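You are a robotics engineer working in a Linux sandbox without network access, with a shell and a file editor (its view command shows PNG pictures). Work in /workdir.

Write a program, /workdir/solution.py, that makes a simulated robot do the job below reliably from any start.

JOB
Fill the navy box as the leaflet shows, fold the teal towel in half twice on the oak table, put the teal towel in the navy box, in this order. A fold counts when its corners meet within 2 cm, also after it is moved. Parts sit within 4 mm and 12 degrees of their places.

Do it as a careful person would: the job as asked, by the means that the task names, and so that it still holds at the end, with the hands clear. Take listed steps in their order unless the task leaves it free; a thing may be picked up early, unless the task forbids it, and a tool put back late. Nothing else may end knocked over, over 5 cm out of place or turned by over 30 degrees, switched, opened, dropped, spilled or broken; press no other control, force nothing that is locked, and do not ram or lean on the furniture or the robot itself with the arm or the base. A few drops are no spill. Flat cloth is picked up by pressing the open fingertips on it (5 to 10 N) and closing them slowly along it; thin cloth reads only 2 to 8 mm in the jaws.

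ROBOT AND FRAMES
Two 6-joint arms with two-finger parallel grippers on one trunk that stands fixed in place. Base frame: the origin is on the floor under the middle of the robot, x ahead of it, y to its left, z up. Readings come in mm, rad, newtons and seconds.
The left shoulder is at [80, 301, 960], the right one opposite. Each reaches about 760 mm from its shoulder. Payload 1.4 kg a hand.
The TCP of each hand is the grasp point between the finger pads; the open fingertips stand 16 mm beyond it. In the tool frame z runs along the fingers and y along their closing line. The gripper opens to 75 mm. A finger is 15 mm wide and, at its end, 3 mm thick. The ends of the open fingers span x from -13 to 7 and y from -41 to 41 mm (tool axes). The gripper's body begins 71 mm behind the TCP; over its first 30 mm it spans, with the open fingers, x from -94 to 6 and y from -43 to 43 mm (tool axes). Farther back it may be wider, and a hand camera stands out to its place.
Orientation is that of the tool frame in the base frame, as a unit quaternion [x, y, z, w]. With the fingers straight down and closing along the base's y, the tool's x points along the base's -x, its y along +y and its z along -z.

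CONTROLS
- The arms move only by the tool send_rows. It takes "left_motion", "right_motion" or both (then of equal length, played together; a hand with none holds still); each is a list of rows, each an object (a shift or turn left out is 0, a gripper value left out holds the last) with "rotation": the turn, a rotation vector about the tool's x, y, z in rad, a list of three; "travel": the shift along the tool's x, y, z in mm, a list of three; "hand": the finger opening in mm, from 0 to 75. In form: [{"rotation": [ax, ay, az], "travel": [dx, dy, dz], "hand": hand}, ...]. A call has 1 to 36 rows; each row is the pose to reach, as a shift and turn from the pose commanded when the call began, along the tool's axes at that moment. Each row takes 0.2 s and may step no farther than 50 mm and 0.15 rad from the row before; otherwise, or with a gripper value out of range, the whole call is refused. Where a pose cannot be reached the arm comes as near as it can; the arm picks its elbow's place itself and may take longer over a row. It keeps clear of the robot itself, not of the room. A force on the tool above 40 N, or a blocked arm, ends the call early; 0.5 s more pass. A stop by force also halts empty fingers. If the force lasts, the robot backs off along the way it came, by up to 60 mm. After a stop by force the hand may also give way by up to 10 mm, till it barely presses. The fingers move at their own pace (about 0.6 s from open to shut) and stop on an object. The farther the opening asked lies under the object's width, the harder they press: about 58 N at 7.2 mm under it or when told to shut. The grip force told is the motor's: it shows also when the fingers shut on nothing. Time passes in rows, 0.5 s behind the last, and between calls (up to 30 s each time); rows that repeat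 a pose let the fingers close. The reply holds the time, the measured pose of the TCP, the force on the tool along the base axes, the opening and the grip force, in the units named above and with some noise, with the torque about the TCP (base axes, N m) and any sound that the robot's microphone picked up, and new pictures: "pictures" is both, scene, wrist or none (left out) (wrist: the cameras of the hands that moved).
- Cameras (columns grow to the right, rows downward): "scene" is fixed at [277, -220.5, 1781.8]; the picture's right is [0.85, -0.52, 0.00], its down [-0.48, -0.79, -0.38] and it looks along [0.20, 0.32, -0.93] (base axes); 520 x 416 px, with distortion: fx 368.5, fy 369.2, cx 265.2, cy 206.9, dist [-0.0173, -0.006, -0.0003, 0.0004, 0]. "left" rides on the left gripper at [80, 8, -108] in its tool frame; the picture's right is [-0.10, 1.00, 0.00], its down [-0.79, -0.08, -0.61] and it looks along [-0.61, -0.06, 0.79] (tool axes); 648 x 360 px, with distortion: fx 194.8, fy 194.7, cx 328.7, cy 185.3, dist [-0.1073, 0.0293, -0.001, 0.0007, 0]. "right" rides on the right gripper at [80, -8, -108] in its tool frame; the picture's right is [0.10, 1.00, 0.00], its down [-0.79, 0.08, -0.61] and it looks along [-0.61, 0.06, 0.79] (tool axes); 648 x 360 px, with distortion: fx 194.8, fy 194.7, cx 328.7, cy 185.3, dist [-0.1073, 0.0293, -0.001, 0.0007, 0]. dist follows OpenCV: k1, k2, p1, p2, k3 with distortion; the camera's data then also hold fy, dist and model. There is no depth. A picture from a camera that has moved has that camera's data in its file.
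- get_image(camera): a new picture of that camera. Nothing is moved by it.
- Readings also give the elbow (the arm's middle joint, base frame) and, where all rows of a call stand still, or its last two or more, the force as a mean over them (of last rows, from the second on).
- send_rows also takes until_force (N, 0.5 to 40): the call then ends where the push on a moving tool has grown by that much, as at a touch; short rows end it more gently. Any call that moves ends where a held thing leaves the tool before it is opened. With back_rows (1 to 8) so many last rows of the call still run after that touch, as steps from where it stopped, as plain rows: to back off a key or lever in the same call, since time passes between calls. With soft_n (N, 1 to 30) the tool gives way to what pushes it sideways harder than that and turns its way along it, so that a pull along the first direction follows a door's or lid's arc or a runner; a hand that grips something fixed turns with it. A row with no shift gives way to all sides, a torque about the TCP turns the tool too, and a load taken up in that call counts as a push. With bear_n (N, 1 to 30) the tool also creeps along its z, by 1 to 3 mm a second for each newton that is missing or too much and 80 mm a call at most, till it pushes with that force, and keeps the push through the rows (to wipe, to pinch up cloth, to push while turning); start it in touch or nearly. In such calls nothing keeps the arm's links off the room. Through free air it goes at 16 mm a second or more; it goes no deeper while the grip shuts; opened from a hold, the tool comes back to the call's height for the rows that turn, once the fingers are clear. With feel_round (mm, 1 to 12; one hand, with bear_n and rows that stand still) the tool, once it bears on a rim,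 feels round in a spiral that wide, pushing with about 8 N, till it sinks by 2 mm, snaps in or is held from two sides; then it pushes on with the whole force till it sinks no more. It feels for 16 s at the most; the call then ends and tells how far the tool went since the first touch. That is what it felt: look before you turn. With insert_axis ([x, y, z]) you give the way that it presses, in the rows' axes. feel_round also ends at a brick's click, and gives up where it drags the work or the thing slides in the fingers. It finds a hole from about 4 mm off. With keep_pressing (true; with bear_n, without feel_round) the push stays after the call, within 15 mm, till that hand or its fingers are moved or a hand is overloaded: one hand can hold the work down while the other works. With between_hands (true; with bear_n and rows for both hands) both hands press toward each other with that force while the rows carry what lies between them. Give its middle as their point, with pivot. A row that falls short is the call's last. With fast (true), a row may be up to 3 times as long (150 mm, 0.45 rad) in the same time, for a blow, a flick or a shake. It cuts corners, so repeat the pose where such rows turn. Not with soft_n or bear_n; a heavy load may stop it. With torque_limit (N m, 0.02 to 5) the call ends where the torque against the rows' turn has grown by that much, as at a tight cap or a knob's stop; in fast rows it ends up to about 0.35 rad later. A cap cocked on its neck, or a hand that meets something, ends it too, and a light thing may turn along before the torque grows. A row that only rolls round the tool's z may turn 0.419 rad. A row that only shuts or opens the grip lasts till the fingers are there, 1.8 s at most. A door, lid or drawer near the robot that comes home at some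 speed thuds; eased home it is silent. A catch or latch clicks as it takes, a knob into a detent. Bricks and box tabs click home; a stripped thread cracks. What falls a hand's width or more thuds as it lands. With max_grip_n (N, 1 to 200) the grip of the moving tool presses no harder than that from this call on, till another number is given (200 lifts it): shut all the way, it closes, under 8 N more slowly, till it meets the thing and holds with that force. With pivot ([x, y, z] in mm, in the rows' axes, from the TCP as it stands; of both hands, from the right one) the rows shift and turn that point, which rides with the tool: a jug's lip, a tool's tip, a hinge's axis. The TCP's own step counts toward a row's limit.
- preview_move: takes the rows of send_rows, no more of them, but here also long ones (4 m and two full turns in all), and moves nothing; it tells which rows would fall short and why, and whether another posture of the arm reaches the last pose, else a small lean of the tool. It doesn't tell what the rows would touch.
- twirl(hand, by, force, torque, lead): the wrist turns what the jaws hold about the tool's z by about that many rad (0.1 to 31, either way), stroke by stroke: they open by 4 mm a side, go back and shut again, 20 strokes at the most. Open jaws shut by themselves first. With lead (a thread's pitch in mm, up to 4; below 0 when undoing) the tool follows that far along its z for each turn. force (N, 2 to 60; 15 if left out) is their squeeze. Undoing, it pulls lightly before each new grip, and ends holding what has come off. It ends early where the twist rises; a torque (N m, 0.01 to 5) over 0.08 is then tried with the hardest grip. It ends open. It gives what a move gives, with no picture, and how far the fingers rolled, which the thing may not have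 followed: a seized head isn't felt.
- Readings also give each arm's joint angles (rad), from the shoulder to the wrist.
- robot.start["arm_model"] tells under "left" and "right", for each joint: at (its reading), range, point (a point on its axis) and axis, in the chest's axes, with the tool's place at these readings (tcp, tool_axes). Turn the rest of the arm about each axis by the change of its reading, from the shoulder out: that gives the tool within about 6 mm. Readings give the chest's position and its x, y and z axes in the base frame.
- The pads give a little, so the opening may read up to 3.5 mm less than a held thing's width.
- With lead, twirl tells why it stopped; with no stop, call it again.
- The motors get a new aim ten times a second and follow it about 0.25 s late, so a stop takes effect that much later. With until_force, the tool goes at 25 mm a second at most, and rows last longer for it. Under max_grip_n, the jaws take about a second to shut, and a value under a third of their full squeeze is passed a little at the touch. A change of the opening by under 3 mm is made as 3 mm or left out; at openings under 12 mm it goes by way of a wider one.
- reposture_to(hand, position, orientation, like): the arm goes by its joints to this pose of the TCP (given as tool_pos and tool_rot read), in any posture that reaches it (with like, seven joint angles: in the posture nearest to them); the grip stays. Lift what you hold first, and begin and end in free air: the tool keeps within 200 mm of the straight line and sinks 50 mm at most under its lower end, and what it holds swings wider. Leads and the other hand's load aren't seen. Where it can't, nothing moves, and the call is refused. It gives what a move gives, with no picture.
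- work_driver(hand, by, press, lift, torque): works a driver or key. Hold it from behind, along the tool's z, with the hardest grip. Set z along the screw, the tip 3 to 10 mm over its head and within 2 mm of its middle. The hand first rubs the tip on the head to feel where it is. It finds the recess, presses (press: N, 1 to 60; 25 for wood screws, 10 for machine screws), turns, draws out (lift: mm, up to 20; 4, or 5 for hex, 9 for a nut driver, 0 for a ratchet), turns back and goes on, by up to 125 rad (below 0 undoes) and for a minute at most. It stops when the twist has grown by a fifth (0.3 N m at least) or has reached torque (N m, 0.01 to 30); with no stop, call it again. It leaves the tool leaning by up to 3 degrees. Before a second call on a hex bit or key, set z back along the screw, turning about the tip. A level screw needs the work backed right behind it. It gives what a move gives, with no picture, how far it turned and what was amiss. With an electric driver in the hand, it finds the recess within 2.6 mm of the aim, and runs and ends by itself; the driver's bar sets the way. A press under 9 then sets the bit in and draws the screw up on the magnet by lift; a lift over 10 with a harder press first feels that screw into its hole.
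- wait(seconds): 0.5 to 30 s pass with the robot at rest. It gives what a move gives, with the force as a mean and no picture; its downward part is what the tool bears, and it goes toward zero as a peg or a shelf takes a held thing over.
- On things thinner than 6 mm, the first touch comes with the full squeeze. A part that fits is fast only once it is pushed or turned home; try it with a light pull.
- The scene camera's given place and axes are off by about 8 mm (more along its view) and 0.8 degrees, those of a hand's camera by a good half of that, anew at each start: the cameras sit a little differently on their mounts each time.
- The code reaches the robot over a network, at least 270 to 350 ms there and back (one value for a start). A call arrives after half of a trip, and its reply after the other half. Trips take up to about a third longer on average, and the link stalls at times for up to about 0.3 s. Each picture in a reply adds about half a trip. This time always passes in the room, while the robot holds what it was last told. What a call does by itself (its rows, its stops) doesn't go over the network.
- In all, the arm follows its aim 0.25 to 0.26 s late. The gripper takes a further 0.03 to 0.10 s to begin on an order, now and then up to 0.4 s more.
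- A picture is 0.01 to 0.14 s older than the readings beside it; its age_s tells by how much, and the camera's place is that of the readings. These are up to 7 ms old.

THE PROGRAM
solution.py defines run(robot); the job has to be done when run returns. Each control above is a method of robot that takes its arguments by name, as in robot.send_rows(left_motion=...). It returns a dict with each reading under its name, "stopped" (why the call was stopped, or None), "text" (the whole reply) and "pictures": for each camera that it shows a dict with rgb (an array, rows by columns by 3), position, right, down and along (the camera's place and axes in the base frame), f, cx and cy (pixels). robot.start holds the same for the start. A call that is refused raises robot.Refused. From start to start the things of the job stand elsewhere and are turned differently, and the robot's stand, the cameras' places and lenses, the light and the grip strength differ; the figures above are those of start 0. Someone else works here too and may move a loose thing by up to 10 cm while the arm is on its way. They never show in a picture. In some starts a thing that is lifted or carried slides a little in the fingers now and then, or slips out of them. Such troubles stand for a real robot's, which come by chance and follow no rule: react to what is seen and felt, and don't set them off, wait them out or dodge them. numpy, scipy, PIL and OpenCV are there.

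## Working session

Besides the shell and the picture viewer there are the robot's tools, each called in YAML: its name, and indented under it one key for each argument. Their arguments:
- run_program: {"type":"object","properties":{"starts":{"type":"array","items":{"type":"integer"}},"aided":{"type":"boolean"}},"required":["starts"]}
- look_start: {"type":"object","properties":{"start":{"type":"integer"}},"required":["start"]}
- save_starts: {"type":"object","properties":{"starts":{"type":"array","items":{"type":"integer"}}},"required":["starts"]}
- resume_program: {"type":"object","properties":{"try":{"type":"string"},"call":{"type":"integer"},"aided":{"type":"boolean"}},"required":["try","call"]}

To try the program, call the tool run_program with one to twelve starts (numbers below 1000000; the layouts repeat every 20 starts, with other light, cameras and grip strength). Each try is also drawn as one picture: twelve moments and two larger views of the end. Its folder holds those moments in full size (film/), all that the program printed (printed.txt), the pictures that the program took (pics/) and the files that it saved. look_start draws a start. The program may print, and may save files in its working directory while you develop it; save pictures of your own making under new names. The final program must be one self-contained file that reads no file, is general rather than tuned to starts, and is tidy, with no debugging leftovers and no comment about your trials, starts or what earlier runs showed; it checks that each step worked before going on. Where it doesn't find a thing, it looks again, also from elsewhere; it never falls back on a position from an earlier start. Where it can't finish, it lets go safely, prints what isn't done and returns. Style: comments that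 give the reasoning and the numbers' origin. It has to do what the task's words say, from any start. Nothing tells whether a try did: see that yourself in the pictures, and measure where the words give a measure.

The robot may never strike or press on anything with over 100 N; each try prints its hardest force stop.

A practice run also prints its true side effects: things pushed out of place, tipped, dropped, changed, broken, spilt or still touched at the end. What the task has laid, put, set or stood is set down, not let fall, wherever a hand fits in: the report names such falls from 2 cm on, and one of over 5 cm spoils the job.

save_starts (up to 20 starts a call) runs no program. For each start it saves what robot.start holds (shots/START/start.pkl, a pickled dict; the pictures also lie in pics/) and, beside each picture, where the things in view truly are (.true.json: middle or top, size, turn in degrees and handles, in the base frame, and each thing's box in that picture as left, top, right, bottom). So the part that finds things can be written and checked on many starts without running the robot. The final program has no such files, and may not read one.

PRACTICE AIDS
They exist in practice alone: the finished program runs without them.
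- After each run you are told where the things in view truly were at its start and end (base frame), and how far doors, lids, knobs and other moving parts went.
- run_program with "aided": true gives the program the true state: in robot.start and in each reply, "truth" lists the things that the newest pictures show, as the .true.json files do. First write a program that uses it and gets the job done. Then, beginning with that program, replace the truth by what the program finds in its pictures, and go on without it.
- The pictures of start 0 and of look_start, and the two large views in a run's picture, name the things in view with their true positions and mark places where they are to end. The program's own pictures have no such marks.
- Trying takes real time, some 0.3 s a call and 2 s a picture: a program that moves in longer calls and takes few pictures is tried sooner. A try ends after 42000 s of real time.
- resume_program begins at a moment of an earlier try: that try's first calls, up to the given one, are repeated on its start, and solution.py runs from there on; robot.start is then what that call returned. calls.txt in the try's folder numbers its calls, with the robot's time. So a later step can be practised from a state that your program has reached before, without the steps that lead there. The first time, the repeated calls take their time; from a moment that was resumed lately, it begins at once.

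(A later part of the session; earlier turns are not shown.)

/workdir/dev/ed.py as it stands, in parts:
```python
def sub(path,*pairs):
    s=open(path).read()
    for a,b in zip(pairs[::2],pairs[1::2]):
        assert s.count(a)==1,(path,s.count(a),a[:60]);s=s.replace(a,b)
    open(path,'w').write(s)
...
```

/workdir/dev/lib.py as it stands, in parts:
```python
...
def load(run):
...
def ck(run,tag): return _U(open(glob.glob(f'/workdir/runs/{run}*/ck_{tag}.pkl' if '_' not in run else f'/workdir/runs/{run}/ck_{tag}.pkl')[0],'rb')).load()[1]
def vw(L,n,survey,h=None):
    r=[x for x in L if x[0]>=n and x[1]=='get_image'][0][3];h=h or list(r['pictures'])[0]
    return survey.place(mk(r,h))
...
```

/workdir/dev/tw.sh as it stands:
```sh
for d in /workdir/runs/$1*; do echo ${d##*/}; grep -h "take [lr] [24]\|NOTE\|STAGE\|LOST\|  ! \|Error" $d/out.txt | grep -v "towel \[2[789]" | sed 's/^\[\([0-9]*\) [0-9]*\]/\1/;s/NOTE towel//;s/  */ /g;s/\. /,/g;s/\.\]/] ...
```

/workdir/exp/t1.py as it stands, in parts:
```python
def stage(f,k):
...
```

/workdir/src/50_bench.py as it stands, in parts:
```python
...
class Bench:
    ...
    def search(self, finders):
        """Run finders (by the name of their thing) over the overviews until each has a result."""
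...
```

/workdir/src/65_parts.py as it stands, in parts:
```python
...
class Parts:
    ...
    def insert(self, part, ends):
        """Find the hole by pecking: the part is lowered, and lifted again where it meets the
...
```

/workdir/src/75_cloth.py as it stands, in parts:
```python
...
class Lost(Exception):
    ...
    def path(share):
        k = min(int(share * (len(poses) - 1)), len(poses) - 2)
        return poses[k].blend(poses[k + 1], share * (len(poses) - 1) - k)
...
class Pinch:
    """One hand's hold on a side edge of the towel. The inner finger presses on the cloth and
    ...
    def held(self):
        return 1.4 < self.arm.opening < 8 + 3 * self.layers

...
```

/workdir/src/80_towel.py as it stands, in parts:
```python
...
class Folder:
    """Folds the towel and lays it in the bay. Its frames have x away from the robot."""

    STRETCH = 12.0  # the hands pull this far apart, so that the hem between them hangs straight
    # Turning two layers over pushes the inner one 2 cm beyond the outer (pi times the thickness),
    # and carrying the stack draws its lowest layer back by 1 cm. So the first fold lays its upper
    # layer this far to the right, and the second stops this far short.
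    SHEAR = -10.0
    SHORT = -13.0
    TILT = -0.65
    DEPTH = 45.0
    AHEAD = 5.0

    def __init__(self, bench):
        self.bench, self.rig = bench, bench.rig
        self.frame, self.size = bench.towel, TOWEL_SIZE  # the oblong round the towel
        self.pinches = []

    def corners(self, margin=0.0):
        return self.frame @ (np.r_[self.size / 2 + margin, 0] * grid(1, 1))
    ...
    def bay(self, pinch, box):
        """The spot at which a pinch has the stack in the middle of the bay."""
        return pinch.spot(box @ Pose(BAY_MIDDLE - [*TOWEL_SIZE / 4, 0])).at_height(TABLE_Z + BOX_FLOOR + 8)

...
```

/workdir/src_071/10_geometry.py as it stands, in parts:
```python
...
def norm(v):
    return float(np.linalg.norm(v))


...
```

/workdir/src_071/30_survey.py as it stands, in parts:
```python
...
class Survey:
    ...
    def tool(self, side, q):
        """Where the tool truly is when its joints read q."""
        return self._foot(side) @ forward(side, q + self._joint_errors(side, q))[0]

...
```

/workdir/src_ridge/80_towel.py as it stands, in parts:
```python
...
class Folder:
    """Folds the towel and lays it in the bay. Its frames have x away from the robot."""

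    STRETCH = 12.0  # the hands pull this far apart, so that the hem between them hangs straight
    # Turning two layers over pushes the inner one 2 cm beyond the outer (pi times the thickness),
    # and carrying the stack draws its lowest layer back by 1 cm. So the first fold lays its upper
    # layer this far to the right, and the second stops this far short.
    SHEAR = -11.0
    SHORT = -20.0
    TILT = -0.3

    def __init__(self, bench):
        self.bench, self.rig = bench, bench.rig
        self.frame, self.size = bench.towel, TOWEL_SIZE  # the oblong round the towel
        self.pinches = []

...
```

View /workdir/view/a.png

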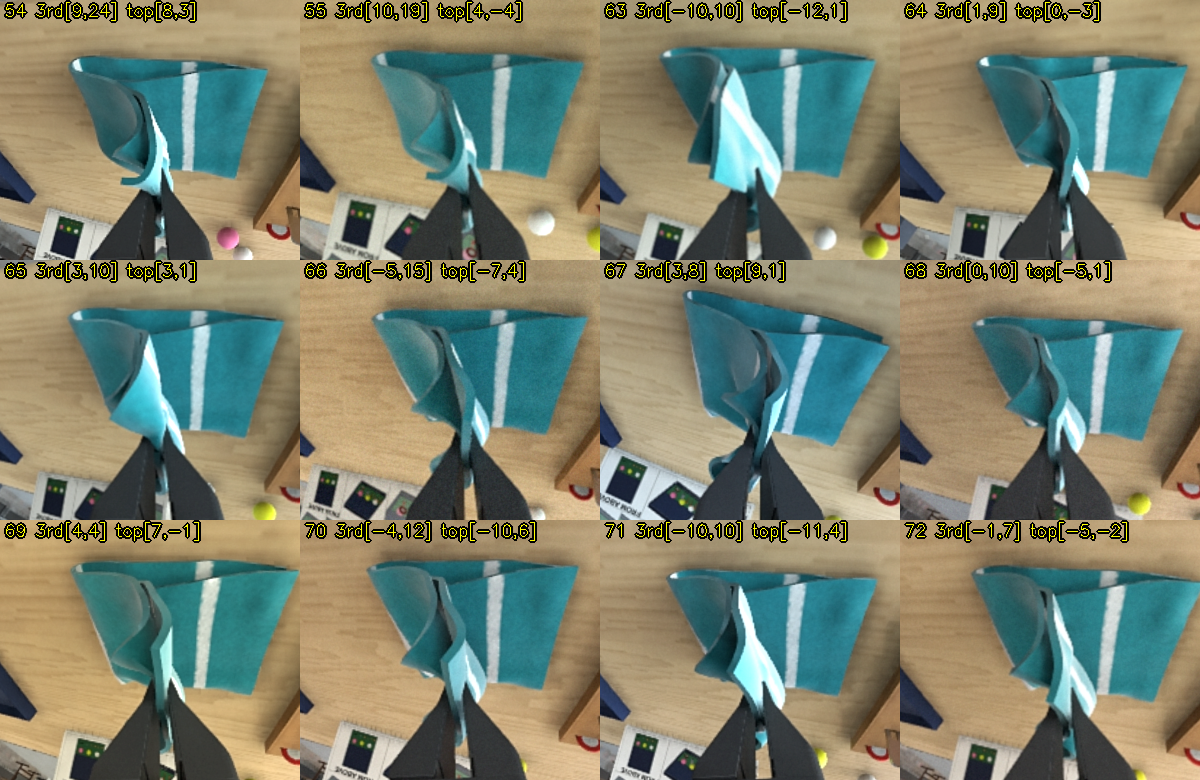

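```bash
cd /workdir && cat > dev/mid3.py <<'E'
"""true corners (3rd, top) relative to the TCP at mid-flip, and the result"""
from lib import *
for d in sum((sorted(glob.glob(f"/workdir/runs/{r}*")) for r in sys.argv[1:]),[]):
    run=d.split('/')[-1];T=[l for l in open(d+'/out.txt') if ' 2 inset' in l];S=[l for l in open(d+'/out.txt') if '3rd[' in l]
    if len(T)!=1 or not S: continue
    n0=int(T[-1][1:].split()[0]);L=load(run)
    f=ck(run,'f2');sv=f.rig.survey
    x=[x for x in L if x[0]>=n0 and x[1]=='get_image'][0]
    v=vw(L,n0,sv);C=np.array([t for t in x[3]['truth'] if t['name']=='teal towel'][0]['own_corners'])+f.bench.OFF
    a,b=C[1]-v.tool.p,C[2]-v.tool.p
    print(run[1:3],run[-2:],a.round(),b.round(),'d',(a-b).round(),round(norm(a)),round(norm(b)),v.opening,re.search(r'3rd.*top\S*',S[0]).group(0))
E
python3 dev/mid3.py 081 082 083 | sed 's/\. /,/g;s/\.\]/]/g;s/  */ /g;s/, /,/g;s/\[ /[/g'
```

```text
81 56 [-36,-11,20] [-27,-38,-2] d [-9,27,22] 42 46 6.2 3rd[2,-2] top[1,-11]
81 61 [-42,19,14] [-23,-22,-6] d [-19,41,20] 48 32 5.9 3rd[4,-9] top[9,-16]
81 62 [-29,-16,14] [-19,-35,2] d [-10,19,12] 37 40 6.9 3rd[9,11] top[3,0]
81 64 [-40,9,20] [-27,-29,-7] d [-13,38,27] 45 40 5.6 3rd[6,1] top[12,-10]
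81 66 [-43,8,23] [-28,-30,-4] d [-15,38,27] 49 41 5.8 3rd[-1,-7] top[-2,-16]
81 68 [-42,-17,2] [-29,-32,-7] d [-13,15,9] 45 44 7.1 3rd[4,-6] top[5,-17]
81 69 [-34,-7,22] [-22,-42,-7] d [-12,35,29] 41 48 7.3 3rd[3,-3] top[4,-13]
81 70 [-36,-21,3] [-31,-22,-20] d [-5,1,23] 42 43 7.8 3rd[5,14] top[5,2]
81 72 [-35,-17,4] [-22,-33,-12] d [-13,16,16] 40 42 7.2 3rd[3,1] top[3,-11]
82 40 [-29,-11,19] [-22,-27,-1] d [-7,16,20] 36 35 6.3 3rd[1,4] top[6,-3]
82 41 [-32,-18,1] [-22,-34,0] d [-10,16,1] 36 40 6.5 3rd[19,7] top[11,-1]
82 42 [-49,11,4] [-28,-39,-10] d [-21,50,14] 51 49 6.7 3rd[1,-2] top[2,-2]
82 49 [-36,-23,2] [-8,-34,-3] d [-28,11,5] 42 35 7.9 3rd[2,8] top[13,-47]
82 53 [-25,-11,28] [-22,-25,-3] d [-3,14,31] 39 34 8.8 3rd[6,11] top[7,3]
82 57 [-27,-23,7] [-9,-31,-1] d [-18,8,8] 36 32 7.0 3rd[0,16] top[-7,5]
82 62 [-44,4,11] [-27,-34,-3] d [-17,38,14] 46 44 6.4 3rd[4,3] top[2,-1]
82 64 [-41,13,12] [-30,-27,-5] d [-11,40,17] 44 41 6.7 3rd[4,1] top[6,-4]
82 67 [-40,-18,6] [-5,-33,-14] d [-35,15,20] 44 36 7.6 3rd[3,8] top[7,-62]
82 68 [-25,-18,10] [-25,-28,-9] d [0,10,19] 32 38 5.8 3rd[15,16] top[14,-2]
82 69 [-37,-10,6] [-38,-8,-5] d [1,-2,11] 38 39 8.2 3rd[10,6] top[11,-3]
82 70 [-31,-16,18] [-21,-32,-5] d [-10,16,23] 40 39 5.5 3rd[6,7] top[5,-3]
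83 54 [-23,-11,20] [-21,-27,-4] d [-2,16,24] 32 34 5.5 3rd[9,24] top[8,3]
83 55 [-22,-14,17] [-24,-33,-5] d [2,19,22] 31 41 6.0 3rd[10,19] top[4,-4]
83 63 [-31,-6,23] [-17,-37,-2] d [-14,31,25] 39 41 8.2 3rd[-10,10] top[-12,1]
83 64 [-38,12,22] [-26,-32,-4] d [-12,44,26] 45 42 6.7 3rd[1,9] top[0,-3]
83 65 [-26,-21,9] [-26,-30,-3] d [0,9,12] 34 40 6.7 3rd[3,10] top[3,1]
83 66 [-41,7,22] [-23,-35,-2] d [-18,42,24] 47 42 5.1 3rd[-5,15] top[-7,4]
83 67 [-47,3,12] [-28,-30,-10] d [-19,33,22] 49 42 6.5 3rd[3,8] top[9,1]
83 68 [-44,11,19] [-30,-30,-4] d [-14,41,23] 49 43 6.5 3rd[0,10] top[-5,1]
83 69 [-44,3,14] [-23,-30,-3] d [-21,33,17] 47 38 6.9 3rd[4,4] top[7,-1]
83 70 [-48,3,20] [-28,-34,-1] d [-20,37,21] 52 45 7.0 3rd[-4,12] top[-10,6]
83 71 [-46,-3,22] [-27,-37,3] d [-19,34,19] 51 46 6.8 3rd[-10,10] top[-11,4]
83 72 [-32,-0,22] [-23,-33,-3] d [-9,33,25] 39 40 6.6 3rd[-1,7] top[-5,-2]
```

```bash
cd /workdir && python3 - <<'E'
import sys;sys.path.insert(0,'dev')
from ed import *
sub('src/80_towel.py','AHEAD = 5.0','AHEAD = 12.0','SHEAR = -10.0','SHEAR = -11.0')
E
cat > exp/p.py <<'E'
import os
def body(f):
    k=int(os.getcwd().split('start')[-1].split('/')[0])
    Pinch.WAYS[2]=((52.,42.,8.,.42),(57.,47.,8.,.42))[k%2]
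    for k in range(3):
        try: stage(f,k)
        except Lost: stage(f,k)
E
sh dev/t.sh
cat > dev/tv.sh <<'E'
sh /workdir/dev/tw.sh $1 | sed 's/! stopped in row \([0-9]*\) (\(.\)[a-z]* hand): the held[^|]*/slip\2\1/g;s/|[0-9]* /|/g;s/^[0-9]* //;s/ gap[0-9]*//;s/\/0.0|/|/g;s/ z\[[^]]*\]//g;s/\[1[0-9][0-9],[0-9][0-9][0-9]\] //g;s/_start/_/;s/ F [0-9.-]*//g;s/ tip / /g;s/2nd//g;s/ 3rd//g;s/ top//g;s/ bay[^|]*//' | paste - -
E
python3 dev/calls.py 083_start68 right 109 115
```

```text
2500 lines
109 get_image {'camera': 'left'}
110 send_rows 0 [199.5, -546.3, 960.7] F [0.6, -1.0, -0.6] T [-0.02, 0.02, 0.03] w 50.0 0.1 
111 send_rows 27 [336.0, 184.6, 843.5] F [1.1, 2.0, 0.7] T [-0.05, 0.01, 0.01] w 54.1 0.1 
112 get_image {'camera': 'right'}
113 send_rows 3 [360.2, 193.3, 815.0] F [-2.3, -4.2, 0.0] T [0.02, -0.02, 0.03] w 54.1 0.0 
114 send_rows 6 [359.6, 192.5, 782.3] F [-0.8, -1.4, 7.8] T [-0.26, 0.07, -0.02] w 54.1 0.0 
115 send_rows 4 [363.4, 188.1, 785.3] F [0.7, 3.4, 1.9] T [0.02, -0.02, -0.06] w 51.7 0.0 
```

run_program:
  starts: [63,64,65,66,67,68,69,70,71,72,54,55]
  aided: true

```text
start 63: the program ran to its end; ended at 276 s after 140 calls; force stops 0; side effects: none; picture: runs/084_start63/film.png
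truly, at the start (base frame, mm): white gift ball middle [634.0, 341.0, 761.0], turned -126.0 degrees; yellow gift ball middle [635.0, 433.0, 761.0], turned 81.0 degrees; pink gift ball middle [538.0, 486.0, 761.0], turned 173.0 degrees; orange golf tee middle [349.0, 337.0, 781.0], turned -92.0 degrees; orange golf tee middle [384.0, 337.0, 781.0], turned -92.0 degrees; orange golf tee middle [420.0, 335.0, 781.0], turned -92.0 degrees; orange golf tee middle [456.0, 334.0, 781.0], turned -92.0 degrees; silver pitch repairer middle [504.0, 331.0, 782.0], turned -92.0 degrees; red ball marker middle [554.0, 329.0, 766.0], turned -92.0 degrees; teal towel middle [476.0, 81.0, 743.0], its own corners [[322.0, 271.0, 743.0], [342.0, -109.0, 743.0], [620.0, -105.0, 743.0], [601.0, 275.0, 745.0]], 100% lying open; oak table top [640.0, 50.0, 740.0], turned -90.0 degrees; navy box top [561.0, -285.0, 746.0], turned -90.0 degrees; wooden stock block middle [457.0, 370.0, 751.0], turned -92.0 degrees; navy box middle [500.0, -285.0, 757.0], turned -90.0 degrees
truly, at the end (base frame, mm): white gift ball middle [634.0, 341.0, 761.0], turned -126.0 degrees; yellow gift ball middle [635.0, 433.0, 761.0], turned 81.0 degrees; pink gift ball middle [390.0, 539.0, 773.0], turned -170.0 degrees; orange golf tee middle [344.0, 479.0, 781.0], turned -103.0 degrees; orange golf tee middle [379.0, 472.0, 781.0], turned -101.0 degrees; orange golf tee middle [416.0, 464.0, 781.0], turned -95.0 degrees; orange golf tee middle [450.0, 458.0, 781.0], turned -92.0 degrees; silver pitch repairer middle [496.0, 447.0, 782.0], turned -101.0 degrees; red ball marker middle [548.0, 435.0, 766.0], turned -101.0 degrees; teal towel middle [558.0, -292.0, 759.0], its own corners [[472.0, -216.0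, 754.0], [479.0, -215.0, 767.0], [473.0, -223.0, 771.0], [480.0, -221.0, 749.0]], 27% lying open; oak table top [640.0, 50.0, 740.0], turned -90.0 degrees; navy box top [561.0, -285.0, 746.0], turned -90.0 degrees; navy box middle [500.0, -285.0, 757.0], turned -90.0 degrees; wooden stock block middle [457.0, 493.0, 751.0], turned -101.0 degrees

start 64: the program ran to its end; ended at 312 s after 162 calls; force stops 0; side effects: none; picture: runs/084_start64/film.png
truly, at the start (base frame, mm): white gift ball middle [363.0, 558.0, 761.0], turned 81.0 degrees; yellow gift ball middle [232.0, 397.0, 761.0], turned -93.0 degrees; pink gift ball middle [465.0, 548.0, 761.0], turned 68.0 degrees; orange golf tee middle [297.0, 391.0, 781.0], turned -98.0 degrees; orange golf tee middle [332.0, 387.0, 781.0], turned -98.0 degrees; orange golf tee middle [368.0, 383.0, 781.0], turned -98.0 degrees; orange golf tee middle [403.0, 378.0, 781.0], turned -98.0 degrees; silver pitch repairer middle [451.0, 370.0, 782.0], turned -98.0 degrees; red ball marker middle [500.0, 364.0, 766.0], turned -98.0 degrees; teal towel middle [363.0, 115.0, 743.0], its own corners [[207.0, 303.0, 743.0], [231.0, -76.0, 743.0], [510.0, -69.0, 743.0], [485.0, 311.0, 745.0]], 100% lying open; oak table top [540.0, 100.0, 740.0], turned -90.0 degrees; navy box top [461.0, -235.0, 746.0], turned -90.0 degrees; wooden stock block middle [407.0, 414.0, 751.0], turned -98.0 degrees; navy box middle [400.0, -235.0, 757.0], turned -90.0 degrees; leaflet middle [702.0, 101.0, 873.0], turned -86.0 degrees
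truly, at the end (base frame, mm): white gift ball middle [500.0, 526.0, 773.0], turned 80.0 degrees; yellow gift ball middle [232.0, 397.0, 761.0], turned -93.0 degrees; pink gift ball middle [340.0, 529.0, 773.0], turned 87.0 degrees; orange golf tee middle [309.0, 458.0, 781.0], turned -91.0 degrees; orange golf tee middle [344.0, 457.0, 781.0], turned -92.0 degrees; orange golf tee middle [380.0, 456.0, 781.0], turned -91.0 degrees; orange golf tee middle [416.0, 456.0, 781.0], turned -90.0 degrees; silver pitch repairer middle [464.0, 456.0, 782.0], turned -91.0 degrees; red ball marker middle [513.0, 457.0, 766.0], turned -92.0 degrees; teal towel middle [465.0, -245.0, 759.0], its own corners [[392.0, -164.0, 754.0], [391.0, -155.0, 763.0], [397.0, -153.0, 768.0], [395.0, -174.0, 749.0]], 28% lying open; oak table top [540.0, 100.0, 740.0], turned -90.0 degrees; navy box top [461.0, -235.0, 746.0], turned -90.0 degrees; navy box middle [400.0, -235.0, 757.0], turned -90.0 degrees; wooden stock block middle [415.0, 495.0, 751.0], turned -91.0 degrees

start 65: the program ran to its end; ended at 278 s after 140 calls; force stops 0; side effects: none; picture: runs/084_start65/film.png
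truly, at the start (base frame, mm): white gift ball middle [637.0, 289.0, 761.0], turned -104.0 degrees; yellow gift ball middle [678.0, 412.0, 761.0], turned -31.0 degrees; pink gift ball middle [405.0, 460.0, 761.0], turned -106.0 degrees; orange golf tee middle [369.0, 295.0, 781.0], turned -90.0 degrees; orange golf tee middle [404.0, 296.0, 781.0], turned -90.0 degrees; orange golf tee middle [440.0, 296.0, 781.0], turned -90.0 degrees; orange golf tee middle [476.0, 296.0, 781.0], turned -90.0 degrees; silver pitch repairer middle [524.0, 295.0, 782.0], turned -90.0 degrees; red ball marker middle [574.0, 295.0, 766.0], turned -90.0 degrees; teal towel middle [528.0, 9.0, 743.0], its own corners [[384.0, 207.0, 743.0], [385.0, -174.0, 743.0], [663.0, -184.0, 743.0], [662.0, 197.0, 745.0]], 100% lying open; oak table top [640.0, 0.0, 740.0], turned -90.0 degrees; navy box top [561.0, -335.0, 746.0], turned -90.0 degrees; wooden stock block middle [475.0, 332.0, 751.0], turned -90.0 degrees; navy box middle [500.0, -335.0, 757.0], turned -90.0 degrees
truly, at the end (base frame, mm): white gift ball middle [637.0, 289.0, 761.0], turned -104.0 degrees; yellow gift ball middle [678.0, 412.0, 761.0], turned -31.0 degrees; pink gift ball middle [402.0, 502.0, 773.0], turned -91.0 degrees; orange golf tee middle [368.0, 435.0, 781.0], turned -90.0 degrees; orange golf tee middle [402.0, 434.0, 781.0], turned -92.0 degrees; orange golf tee middle [438.0, 432.0, 781.0], turned -93.0 degrees; orange golf tee middle [474.0, 431.0, 781.0], turned -92.0 degrees; silver pitch repairer middle [522.0, 428.0, 782.0], turned -92.0 degrees; red ball marker middle [575.0, 428.0, 766.0], turned -92.0 degrees; teal towel middle [569.0, -347.0, 759.0], its own corners [[503.0, -257.0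, 755.0], [505.0, -261.0, 768.0], [502.0, -267.0, 773.0], [509.0, -249.0, 749.0]], 25% lying open; oak table top [640.0, 0.0, 740.0], turned -90.0 degrees; navy box top [561.0, -335.0, 746.0], turned -90.0 degrees; navy box middle [500.0, -335.0, 757.0], turned -90.0 degrees; wooden stock block middle [476.0, 467.0, 751.0], turned -92.0 degrees

start 66: the program ran to its end; ended at 318 s after 156 calls; force stops 0; side effects: none; picture: runs/084_start66/film.png
truly, at the start (base frame, mm): white gift ball middle [732.0, 383.0, 761.0], turned -121.0 degrees; yellow gift ball middle [488.0, 523.0, 761.0], turned -53.0 degrees; pink gift ball middle [414.0, 453.0, 761.0], turned 97.0 degrees; orange golf tee middle [369.0, 295.0, 781.0], turned -90.0 degrees; orange golf tee middle [404.0, 296.0, 781.0], turned -90.0 degrees; orange golf tee middle [440.0, 296.0, 781.0], turned -90.0 degrees; orange golf tee middle [476.0, 296.0, 781.0], turned -90.0 degrees; silver pitch repairer middle [524.0, 295.0, 782.0], turned -90.0 degrees; red ball marker middle [574.0, 295.0, 766.0], turned -90.0 degrees; teal towel middle [514.0, 6.0, 743.0], its own corners [[382.0, 212.0, 743.0], [360.0, -168.0, 743.0], [637.0, -194.0, 743.0], [659.0, 186.0, 745.0]], 100% lying open; oak table top [640.0, 0.0, 740.0], turned -90.0 degrees; navy box top [561.0, -335.0, 746.0], turned -90.0 degrees; navy box middle [500.0, -335.0, 757.0], turned -90.0 degrees; wooden stock block middle [475.0, 332.0, 751.0], turned -90.0 degrees
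truly, at the end (base frame, mm): white gift ball middle [732.0, 383.0, 761.0], turned -121.0 degrees; yellow gift ball middle [563.0, 491.0, 773.0], turned 15.0 degrees; pink gift ball middle [403.0, 496.0, 773.0], turned 112.0 degrees; orange golf tee middle [371.0, 425.0, 781.0], turned -90.0 degrees; orange golf tee middle [407.0, 428.0, 781.0], turned -94.0 degrees; orange golf tee middle [443.0, 427.0, 781.0], turned -93.0 degrees; orange golf tee middle [479.0, 425.0, 781.0], turned -93.0 degrees; silver pitch repairer middle [526.0, 423.0, 782.0], turned -92.0 degrees; red ball marker middle [575.0, 420.0, 766.0], turned -92.0 degrees; teal towel middle [563.0, -349.0, 760.0], its own corners [[486.0, -270.0, 755.0], [508.0, -242.0, 769.0], [512.0, -260.0, 775.0], [488.0, -274.0, 749.0]], 27% lying open; oak table top [640.0, 0.0, 740.0], turned -90.0 degrees; navy box top [561.0, -335.0, 746.0], turned -90.0 degrees; navy box middle [500.0, -335.0, 757.0], turned -90.0 degrees; wooden stock block middle [477.0, 461.0, 751.0], turned -92.0 degrees

start 67: the program ran to its end; ended at 293 s after 145 calls; force stops 0; side effects: none; picture: runs/084_start67/film.png
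truly, at the start (base frame, mm): white gift ball middle [679.0, 73.0, 761.0], turned -90.0 degrees; yellow gift ball middle [656.0, -32.0, 761.0], turned 56.0 degrees; pink gift ball middle [440.0, 84.0, 761.0], turned -15.0 degrees; orange golf tee middle [280.0, -72.0, 781.0], turned -88.0 degrees; orange golf tee middle [315.0, -70.0, 781.0], turned -88.0 degrees; orange golf tee middle [351.0, -68.0, 781.0], turned -88.0 degrees; orange golf tee middle [387.0, -67.0, 781.0], turned -88.0 degrees; silver pitch repairer middle [435.0, -66.0, 782.0], turned -88.0 degrees; red ball marker middle [485.0, -63.0, 766.0], turned -88.0 degrees; teal towel middle [434.0, -338.0, 743.0], its own corners [[302.0, -132.0, 743.0], [281.0, -513.0, 743.0], [559.0, -538.0, 743.0], [579.0, -158.0, 745.0]], 100% lying open; oak table top [590.0, -350.0, 740.0], turned -90.0 degrees; navy box top [511.0, -685.0, 746.0], turned -90.0 degrees; navy box middle [450.0, -685.0, 757.0], turned -90.0 degrees; wooden stock block middle [384.0, -30.0, 751.0], turned -88.0 degrees
truly, at the end (base frame, mm): white gift ball middle [679.0, 73.0, 761.0], turned -90.0 degrees; yellow gift ball middle [656.0, -32.0, 761.0], turned 56.0 degrees; pink gift ball middle [308.0, 54.0, 773.0], turned -52.0 degrees; orange golf tee middle [278.0, -15.0, 781.0], turned -89.0 degrees; orange golf tee middle [314.0, -14.0, 781.0], turned -89.0 degrees; orange golf tee middle [348.0, -14.0, 781.0], turned -88.0 degrees; orange golf tee middle [384.0, -13.0, 781.0], turned -89.0 degrees; silver pitch repairer middle [431.0, -15.0, 782.0], turned -89.0 degrees; red ball marker middle [483.0, -13.0, 766.0], turned -90.0 degrees; teal towel middle [511.0, -694.0, 759.0], its own corners [[432.0, -608.0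, 754.0], [441.0, -611.0, 768.0], [440.0, -623.0, 771.0], [439.0, -604.0, 749.0]], 26% lying open; oak table top [590.0, -350.0, 740.0], turned -90.0 degrees; navy box top [511.0, -685.0, 746.0], turned -90.0 degrees; navy box middle [450.0, -685.0, 757.0], turned -90.0 degrees; leaflet middle [784.0, -429.0, 873.0], turned -98.0 degrees

start 68: the program ran to its end; ended at 241 s after 124 calls; force stops 0; side effects: none; picture: runs/084_start68/film.png
truly, at the start (base frame, mm): white gift ball middle [649.0, 503.0, 761.0], turned -113.0 degrees; yellow gift ball middle [612.0, 366.0, 761.0], turned -71.0 degrees; pink gift ball middle [415.0, 590.0, 761.0], turned 15.0 degrees; orange golf tee middle [315.0, 341.0, 781.0], turned -90.0 degrees; orange golf tee middle [350.0, 342.0, 781.0], turned -90.0 degrees; orange golf tee middle [386.0, 342.0, 781.0], turned -90.0 degrees; orange golf tee middle [422.0, 342.0, 781.0], turned -90.0 degrees; silver pitch repairer middle [470.0, 341.0, 782.0], turned -90.0 degrees; red ball marker middle [520.0, 341.0, 766.0], turned -90.0 degrees; teal towel middle [506.0, 89.0, 743.0], its own corners [[352.0, 279.0, 743.0], [372.0, -101.0, 743.0], [651.0, -96.0, 743.0], [630.0, 284.0, 745.0]], 100% lying open; oak table top [590.0, 50.0, 740.0], turned -90.0 degrees; navy box top [511.0, -285.0, 746.0], turned -90.0 degrees; navy box middle [450.0, -285.0, 757.0], turned -90.0 degrees; wooden stock block middle [421.0, 379.0, 751.0], turned -90.0 degrees
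truly, at the end (base frame, mm): white gift ball middle [649.0, 503.0, 761.0], turned -113.0 degrees; yellow gift ball middle [612.0, 366.0, 761.0], turned -71.0 degrees; pink gift ball middle [415.0, 590.0, 761.0], turned 15.0 degrees; orange golf tee middle [310.0, 433.0, 781.0], turned -91.0 degrees; orange golf tee middle [346.0, 434.0, 781.0], turned -92.0 degrees; orange golf tee middle [382.0, 432.0, 781.0], turned -93.0 degrees; orange golf tee middle [417.0, 431.0, 781.0], turned -93.0 degrees; silver pitch repairer middle [464.0, 427.0, 782.0], turned -93.0 degrees; red ball marker middle [517.0, 426.0, 766.0], turned -93.0 degrees; teal towel middle [513.0, -303.0, 759.0], its own corners [[434.0, -229.0, 754.0], [438.0, -214.0, 765.0], [432.0, -219.0, 768.0], [439.0, -232.0, 749.0]], 27% lying open; oak table top [590.0, 50.0, 740.0], turned -90.0 degrees; navy box top [511.0, -285.0, 746.0], turned -90.0 degrees; navy box middle [450.0, -285.0, 757.0], turned -90.0 degrees; wooden stock block middle [419.0, 467.0, 751.0], turned -93.0 degrees

start 69: the program ran to its end; ended at 263 s after 125 calls; force stops 0; side effects: none; picture: runs/084_start69/film.png
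truly, at the start (base frame, mm): white gift ball middle [271.0, 455.0, 761.0], turned -138.0 degrees; yellow gift ball middle [720.0, 427.0, 761.0], turned 55.0 degrees; pink gift ball middle [629.0, 578.0, 761.0], turned 149.0 degrees; orange golf tee middle [325.0, 369.0, 781.0], turned -88.0 degrees; orange golf tee middle [360.0, 371.0, 781.0], turned -88.0 degrees; orange golf tee middle [396.0, 373.0, 781.0], turned -88.0 degrees; orange golf tee middle [432.0, 374.0, 781.0], turned -88.0 degrees; silver pitch repairer middle [480.0, 375.0, 782.0], turned -88.0 degrees; red ball marker middle [530.0, 377.0, 766.0], turned -88.0 degrees; teal towel middle [406.0, 129.0, 743.0], its own corners [[248.0, 315.0, 743.0], [277.0, -64.0, 743.0], [555.0, -53.0, 743.0], [526.0, 326.0, 745.0]], 100% lying open; oak table top [590.0, 100.0, 740.0], turned -90.0 degrees; navy box top [511.0, -235.0, 746.0], turned -90.0 degrees; navy box middle [450.0, -235.0, 757.0], turned -90.0 degrees; wooden stock block middle [429.0, 411.0, 751.0], turned -88.0 degrees
truly, at the end (base frame, mm): white gift ball middle [271.0, 455.0, 761.0], turned -138.0 degrees; yellow gift ball middle [720.0, 427.0, 761.0], turned 55.0 degrees; pink gift ball middle [629.0, 578.0, 761.0], turned 149.0 degrees; orange golf tee middle [321.0, 427.0, 781.0], turned -90.0 degrees; orange golf tee middle [357.0, 428.0, 781.0], turned -89.0 degrees; orange golf tee middle [393.0, 429.0, 781.0], turned -94.0 degrees; orange golf tee middle [429.0, 430.0, 781.0], turned -90.0 degrees; silver pitch repairer middle [476.0, 430.0, 782.0], turned -88.0 degrees; red ball marker middle [530.0, 434.0, 766.0], turned -88.0 degrees; teal towel middle [519.0, -254.0, 759.0], its own corners [[447.0, -165.0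, 755.0], [458.0, -162.0, 765.0], [461.0, -161.0, 771.0], [449.0, -172.0, 749.0]], 27% lying open; oak table top [590.0, 100.0, 740.0], turned -90.0 degrees; navy box top [511.0, -235.0, 746.0], turned -90.0 degrees; navy box middle [450.0, -235.0, 757.0], turned -90.0 degrees; wooden stock block middle [428.0, 466.0, 751.0], turned -88.0 degrees

start 70: the program ran to its end; ended at 294 s after 142 calls; force stops 0; side effects: none; picture: runs/084_start70/film.png
truly, at the start (base frame, mm): white gift ball middle [520.0, 449.0, 761.0], turned -154.0 degrees; yellow gift ball middle [711.0, 340.0, 761.0], turned -168.0 degrees; pink gift ball middle [628.0, 257.0, 761.0], turned -13.0 degrees; orange golf tee middle [351.0, 289.0, 781.0], turned -92.0 degrees; orange golf tee middle [387.0, 290.0, 781.0], turned -92.0 degrees; orange golf tee middle [423.0, 288.0, 781.0], turned -92.0 degrees; orange golf tee middle [459.0, 287.0, 781.0], turned -92.0 degrees; silver pitch repairer middle [506.0, 285.0, 782.0], turned -92.0 degrees; red ball marker middle [557.0, 283.0, 766.0], turned -92.0 degrees; teal towel middle [558.0, 37.0, 743.0], its own corners [[421.0, 239.0, 743.0], [409.0, -141.0, 743.0], [686.0, -160.0, 743.0], [699.0, 220.0, 745.0]], 100% lying open; oak table top [640.0, 0.0, 740.0], turned -90.0 degrees; navy box top [561.0, -335.0, 746.0], turned -90.0 degrees; wooden stock block middle [458.0, 324.0, 751.0], turned -92.0 degrees; navy box middle [500.0, -335.0, 757.0], turned -90.0 degrees
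truly, at the end (base frame, mm): white gift ball middle [384.0, 499.0, 773.0], turned 158.0 degrees; yellow gift ball middle [711.0, 340.0, 761.0], turned -168.0 degrees; pink gift ball middle [628.0, 257.0, 761.0], turned -13.0 degrees; orange golf tee middle [351.0, 431.0, 781.0], turned -91.0 degrees; orange golf tee middle [387.0, 430.0, 781.0], turned -91.0 degrees; orange golf tee middle [423.0, 429.0, 781.0], turned -91.0 degrees; orange golf tee middle [459.0, 428.0, 781.0], turned -91.0 degrees; silver pitch repairer middle [506.0, 425.0, 782.0], turned -92.0 degrees; red ball marker middle [556.0, 424.0, 766.0], turned -92.0 degrees; teal towel middle [570.0, -355.0, 759.0], its own corners [[494.0, -274.0, 754.0], [506.0, -258.0, 763.0], [508.0, -264.0, 768.0], [496.0, -284.0, 749.0]], 28% lying open; oak table top [640.0, 0.0, 740.0], turned -90.0 degrees; navy box top [561.0, -335.0, 746.0], turned -90.0 degrees; navy box middle [500.0, -335.0, 757.0], turned -90.0 degrees; wooden stock block middle [458.0, 464.0, 751.0], turned -92.0 degrees

start 71: the program ran to its end; ended at 316 s after 162 calls; force stops 0; side effects: none; picture: runs/084_start71/film.png
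truly, at the start (base frame, mm): white gift ball middle [678.0, 444.0, 761.0], turned 19.0 degrees; yellow gift ball middle [605.0, 315.0, 761.0], turned 119.0 degrees; pink gift ball middle [340.0, 525.0, 761.0], turned 150.0 degrees; orange golf tee middle [319.0, 345.0, 781.0], turned -90.0 degrees; orange golf tee middle [354.0, 346.0, 781.0], turned -90.0 degrees; orange golf tee middle [390.0, 346.0, 781.0], turned -90.0 degrees; orange golf tee middle [426.0, 346.0, 781.0], turned -90.0 degrees; silver pitch repairer middle [474.0, 345.0, 782.0], turned -90.0 degrees; red ball marker middle [524.0, 345.0, 766.0], turned -90.0 degrees; teal towel middle [451.0, 53.0, 743.0], its own corners [[308.0, 251.0, 743.0], [307.0, -129.0, 743.0], [585.0, -140.0, 743.0], [586.0, 240.0, 745.0]], 100% lying open; oak table top [590.0, 50.0, 740.0], turned -90.0 degrees; navy box top [511.0, -285.0, 746.0], turned -90.0 degrees; wooden stock block middle [425.0, 382.0, 751.0], turned -90.0 degrees; navy box middle [450.0, -285.0, 757.0], turned -90.0 degrees
truly, at the end (base frame, mm): white gift ball middle [678.0, 444.0, 761.0], turned 19.0 degrees; yellow gift ball middle [605.0, 315.0, 761.0], turned 119.0 degrees; pink gift ball middle [361.0, 504.0, 773.0], turned 157.0 degrees; orange golf tee middle [320.0, 438.0, 781.0], turned -114.0 degrees; orange golf tee middle [356.0, 436.0, 781.0], turned -84.0 degrees; orange golf tee middle [392.0, 431.0, 781.0], turned -114.0 degrees; orange golf tee middle [427.0, 424.0, 781.0], turned -97.0 degrees; silver pitch repairer middle [473.0, 415.0, 782.0], turned -99.0 degrees; red ball marker middle [522.0, 407.0, 766.0], turned -98.0 degrees; teal towel middle [519.0, -295.0, 759.0], its own corners [[445.0, -204.0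, 755.0], [457.0, -203.0, 767.0], [452.0, -214.0, 771.0], [447.0, -211.0, 749.0]], 27% lying open; oak table top [590.0, 50.0, 740.0], turned -90.0 degrees; navy box top [511.0, -285.0, 746.0], turned -90.0 degrees; navy box middle [450.0, -285.0, 757.0], turned -90.0 degrees; wooden stock block middle [430.0, 460.0, 751.0], turned -99.0 degrees

start 72: the program ran to its end; ended at 291 s after 139 calls; force stops 0; side effects: none; picture: runs/084_start72/film.png
truly, at the start (base frame, mm): white gift ball middle [381.0, 582.0, 761.0], turned -11.0 degrees; yellow gift ball middle [665.0, 368.0, 761.0], turned -10.0 degrees; pink gift ball middle [597.0, 580.0, 761.0], turned -14.0 degrees; orange golf tee middle [309.0, 384.0, 781.0], turned -95.0 degrees; orange golf tee middle [345.0, 382.0, 781.0], turned -95.0 degrees; orange golf tee middle [381.0, 379.0, 781.0], turned -95.0 degrees; orange golf tee middle [416.0, 376.0, 781.0], turned -95.0 degrees; silver pitch repairer middle [464.0, 371.0, 782.0], turned -95.0 degrees; red ball marker middle [514.0, 367.0, 766.0], turned -95.0 degrees; teal towel middle [470.0, 98.0, 743.0], its own corners [[326.0, 296.0, 743.0], [327.0, -85.0, 743.0], [605.0, -95.0, 743.0], [604.0, 286.0, 745.0]], 100% lying open; oak table top [590.0, 100.0, 740.0], turned -90.0 degrees; navy box top [511.0, -235.0, 746.0], turned -90.0 degrees; wooden stock block middle [418.0, 413.0, 751.0], turned -95.0 degrees; navy box middle [450.0, -235.0, 757.0], turned -90.0 degrees
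truly, at the end (base frame, mm): white gift ball middle [381.0, 582.0, 761.0], turned -11.0 degrees; yellow gift ball middle [665.0, 368.0, 761.0], turned -10.0 degrees; pink gift ball middle [597.0, 580.0, 761.0], turned -14.0 degrees; orange golf tee middle [308.0, 443.0, 781.0], turned -96.0 degrees; orange golf tee middle [344.0, 440.0, 781.0], turned -98.0 degrees; orange golf tee middle [380.0, 437.0, 781.0], turned -97.0 degrees; orange golf tee middle [416.0, 434.0, 781.0], turned -93.0 degrees; silver pitch repairer middle [462.0, 428.0, 782.0], turned -95.0 degrees; red ball marker middle [517.0, 425.0, 766.0], turned -94.0 degrees; teal towel middle [522.0, -246.0, 759.0], its own corners [[460.0, -153.0, 755.0], [470.0, -153.0, 768.0], [466.0, -164.0, 772.0], [465.0, -139.0, 749.0]], 26% lying open; oak table top [590.0, 100.0, 740.0], turned -90.0 degrees; navy box top [511.0, -235.0, 746.0], turned -90.0 degrees; navy box middle [450.0, -235.0, 757.0], turned -90.0 degrees; wooden stock block middle [420.0, 470.0, 751.0], turned -95.0 degrees

start 54: the program ran to its end; ended at 291 s after 139 calls; force stops 0; side effects: none; picture: runs/084_start54/film.png
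truly, at the start (base frame, mm): white gift ball middle [671.0, 379.0, 761.0], turned -27.0 degrees; yellow gift ball middle [424.0, 549.0, 761.0], turned -74.0 degrees; pink gift ball middle [598.0, 331.0, 761.0], turned 121.0 degrees; orange golf tee middle [319.0, 345.0, 781.0], turned -90.0 degrees; orange golf tee middle [354.0, 346.0, 781.0], turned -90.0 degrees; orange golf tee middle [390.0, 346.0, 781.0], turned -90.0 degrees; orange golf tee middle [426.0, 346.0, 781.0], turned -90.0 degrees; silver pitch repairer middle [474.0, 345.0, 782.0], turned -90.0 degrees; red ball marker middle [524.0, 345.0, 766.0], turned -90.0 degrees; teal towel middle [508.0, 72.0, 743.0], its own corners [[360.0, 267.0, 743.0], [369.0, -114.0, 743.0], [647.0, -118.0, 743.0], [638.0, 263.0, 745.0]], 100% lying open; oak table top [590.0, 50.0, 740.0], turned -90.0 degrees; navy box top [511.0, -285.0, 746.0], turned -90.0 degrees; wooden stock block middle [425.0, 382.0, 751.0], turned -90.0 degrees; navy box middle [450.0, -285.0, 757.0], turned -90.0 degrees
truly, at the end (base frame, mm): white gift ball middle [671.0, 379.0, 761.0], turned -27.0 degrees; yellow gift ball middle [423.0, 597.0, 761.0], turned 71.0 degrees; pink gift ball middle [598.0, 331.0, 761.0], turned 121.0 degrees; orange golf tee middle [320.0, 412.0, 781.0], turned -94.0 degrees; orange golf tee middle [355.0, 414.0, 781.0], turned -100.0 degrees; orange golf tee middle [392.0, 411.0, 781.0], turned -96.0 degrees; orange golf tee middle [428.0, 408.0, 781.0], turned -101.0 degrees; silver pitch repairer middle [473.0, 408.0, 782.0], turned -92.0 degrees; red ball marker middle [525.0, 404.0, 766.0], turned -92.0 degrees; teal towel middle [518.0, -306.0, 758.0], its own corners [[446.0, -210.0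, 751.0], [457.0, -210.0, 766.0], [461.0, -215.0, 772.0], [450.0, -227.0, 749.0]], 28% lying open; oak table top [590.0, 50.0, 740.0], turned -90.0 degrees; navy box top [511.0, -285.0, 746.0], turned -90.0 degrees; navy box middle [450.0, -285.0, 757.0], turned -90.0 degrees; wooden stock block middle [426.0, 447.0, 751.0], turned -92.0 degrees

start 55: the program ran to its end; ended at 299 s after 143 calls; force stops 0; side effects: none; picture: runs/084_start55/film.png
truly, at the start (base frame, mm): white gift ball middle [537.0, 347.0, 761.0], turned 102.0 degrees; yellow gift ball middle [559.0, 453.0, 761.0], turned 8.0 degrees; pink gift ball middle [316.0, 575.0, 761.0], turned -87.0 degrees; orange golf tee middle [269.0, 395.0, 781.0], turned -90.0 degrees; orange golf tee middle [304.0, 396.0, 781.0], turned -90.0 degrees; orange golf tee middle [340.0, 396.0, 781.0], turned -90.0 degrees; orange golf tee middle [376.0, 396.0, 781.0], turned -90.0 degrees; silver pitch repairer middle [424.0, 395.0, 782.0], turned -90.0 degrees; red ball marker middle [474.0, 395.0, 766.0], turned -90.0 degrees; teal towel middle [432.0, 142.0, 743.0], its own corners [[287.0, 339.0, 743.0], [290.0, -42.0, 743.0], [568.0, -50.0, 743.0], [565.0, 331.0, 745.0]], 100% lying open; oak table top [540.0, 100.0, 740.0], turned -90.0 degrees; navy box top [461.0, -235.0, 746.0], turned -90.0 degrees; wooden stock block middle [375.0, 432.0, 751.0], turned -90.0 degrees; navy box middle [400.0, -235.0, 757.0], turned -90.0 degrees; leaflet middle [690.0, 87.0, 873.0], turned -89.0 degrees
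truly, at the end (base frame, mm): white gift ball middle [537.0, 347.0, 761.0], turned 102.0 degrees; yellow gift ball middle [559.0, 453.0, 761.0], turned 8.0 degrees; pink gift ball middle [316.0, 575.0, 761.0], turned -87.0 degrees; orange golf tee middle [267.0, 430.0, 781.0], turned -90.0 degrees; orange golf tee middle [303.0, 430.0, 781.0], turned -91.0 degrees; orange golf tee middle [339.0, 430.0, 781.0], turned -91.0 degrees; orange golf tee middle [374.0, 431.0, 781.0], turned -95.0 degrees; silver pitch repairer middle [421.0, 433.0, 783.0], turned -90.0 degrees; red ball marker middle [475.0, 432.0, 766.0], turned -89.0 degrees; teal towel middle [471.0, -243.0, 759.0], its own corners [[405.0, -147.0, 755.0], [412.0, -150.0, 767.0], [408.0, -160.0, 771.0], [404.0, -155.0, 749.0]], 27% lying open; oak table top [540.0, 100.0, 740.0], turned -90.0 degrees; navy box top [461.0, -235.0, 746.0], turned -90.0 degrees; navy box middle [400.0, -235.0, 757.0], turned -90.0 degrees; wooden stock block middle [374.0, 467.0, 751.0], turned -89.0 degrees; leaflet middle [690.0, 87.0, 873.0], turned -89.0 degrees
```

```bash
cd /workdir && sh dev/tv.sh 084; python3 dev/mid3.py 084 | sed 's/\. /,/g;s/\.\]/]/g;s/  */ /g;s/, /,/g;s/\[ /[/g;s/ d \[[^]]*\]//;s/3rd.*//' | paste - -
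```

```text
084_54	L[-1,11] R[-7,13]|l 2 [44,44] [48,35] op 7.4 0.20|[-2,11][12,15][21,11] ** 24|r 4 [73,43] [73,22] op 53.6 0.20|LOST|r 4 [70,39] [76,48] op 12.9 0.20|[-4,17][7,17][11,12] ** 18|
084_55	L[ 0,10] R[-4,14]|l 2 [44,48] [48,38] op 5.6 0.20|[1,10][10,14][13,10] ** 17|r 4 [72,41] [72,20] op 53.6 0.25|LOST|r 4 [68,39] [72,43] op 8.4 0.20|[1,8][8,5][4,-5] ** 13|
084_63	L[-1,7] R[ 4,13]|l 2 [43,46] [47,36] op 7.4 0.20|[-2,10][10,11][11,7] ** 15|r 4 [68,38] [74,44] op 8.4 0.45|[-8,5][-1,6][-7,-2] ** 10|
084_64	L[4,8] R[ 0,14]|l 2 [44,42] [48,32] op 7.0 0.20|[4,9][10,18][15,11] ** 21|r 4 [70,39] [80,52] op 8.3 0.45|[-3,10][-4,19][2,21] ** 21|
084_65	L[-2,9] R[-5,14]|l 2 [43,47] [47,37] op 7.1 0.30|[-2,9][7,11][13,10] ** 16|r 4 [72,43] [76,43] op 10.3 0.45|[-6,-8][-4,-12][-7,-18] ** 19|
084_66	L[ 0,11] R[ 0,14]|l 2 [45,42] [47,31] op 7.0 0.25|[-1,8][26,32][25,9] ** 41|r 4 [70,40] [75,42] op 10.2 0.35|[-2,4][20,32][24,14] ** 38|
084_67	L[-3,8] R[-6,14]|slipr12|r 2 [43,47] [47,41] op 6.1 0.20|[-4,9][7,17][13,13] ** 18|r 4 [70,39] [81,40] op 8.0 0.20|[-7,-4][2,-7][1,-19] ** 19|
084_68	L[-1,9] R[-1,13]|l 2 [42,42] [46,32] op 6.5 0.20|[-1,10][9,21][7,20] ** 23|r 4 [70,38] [75,49] op 8.5 0.20|[-5,3][-1,18][-7,13] ** 18|
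084_69	L[-1,8] R[-4,12]|l 2 [43,50] [47,42] op 6.3 0.20|[-1,9][10,10][13,7] ** 15|r 4 [69,37] [73,40] op 8.9 0.20|[-2,7][9,10][12,11] ** 16|
084_70	L[4,8] R[-6,13]|r 2 [43,41] [45,37] op 7.8 0.20|[3,10][15,20][20,13] ** 25|r 4 [69,37] [75,39] op 8.9 0.20|[-2,10][10,26][12,20] ** 28|
084_71	slipl3|L[0,8] R[-2,13]|l 2 [44,48] [48,42] op 6.5 0.20|[-1,10][13,11][14,8] ** 17|r 4 [71,42] [71,20] op 53.7 0.25|LOST|r 4 [69,39] [71,40] op 8.8 0.20|[-2,7][10,8][5,-3] ** 13|
084_72	L[-1,10] R[-7,14]|l 2 [44,44] [48,38] op 6.2 0.20|[-2,11][11,16][17,14] ** 22|r 4 [75,45] [75,24] op 53.9 0.30|LOST|r 4 [74,45] [72,41] op 12.2 0.25|[-5,-14][5,-14][1,-25] ** 25|
84 54 [-39,10,8] [-24,-18,-6] 41 31 6.7 	84 55 [-45,10,9] [-27,-34,-3] 47 43 5.2 
84 63 [-43,9,10] [-27,-28,-1] 45 39 6.5 	84 64 [-35,8,12] [-25,-16,2] 38 30 6.3 
84 65 [-43,2,14] [-24,-27,-2] 45 36 6.5 	84 66 [-32,-18,-5] [-35,-8,-9] 37 37 3.8 
84 67 [-50,7,10] [-28,-32,-6] 51 43 5.7 	84 68 [-49,8,6] [-24,-40,-10] 50 48 5.4 
84 69 [-45,3,10] [-21,-39,-3] 46 44 5.9 	84 70 [-47,4,-3] [-22,-33,-21] 47 45 6.7 
84 71 [-48,8,8] [-31,-32,-7] 49 45 6.1 	84 72 [-43,-0,11] [-27,-28,-7] 44 40 6.1 
```

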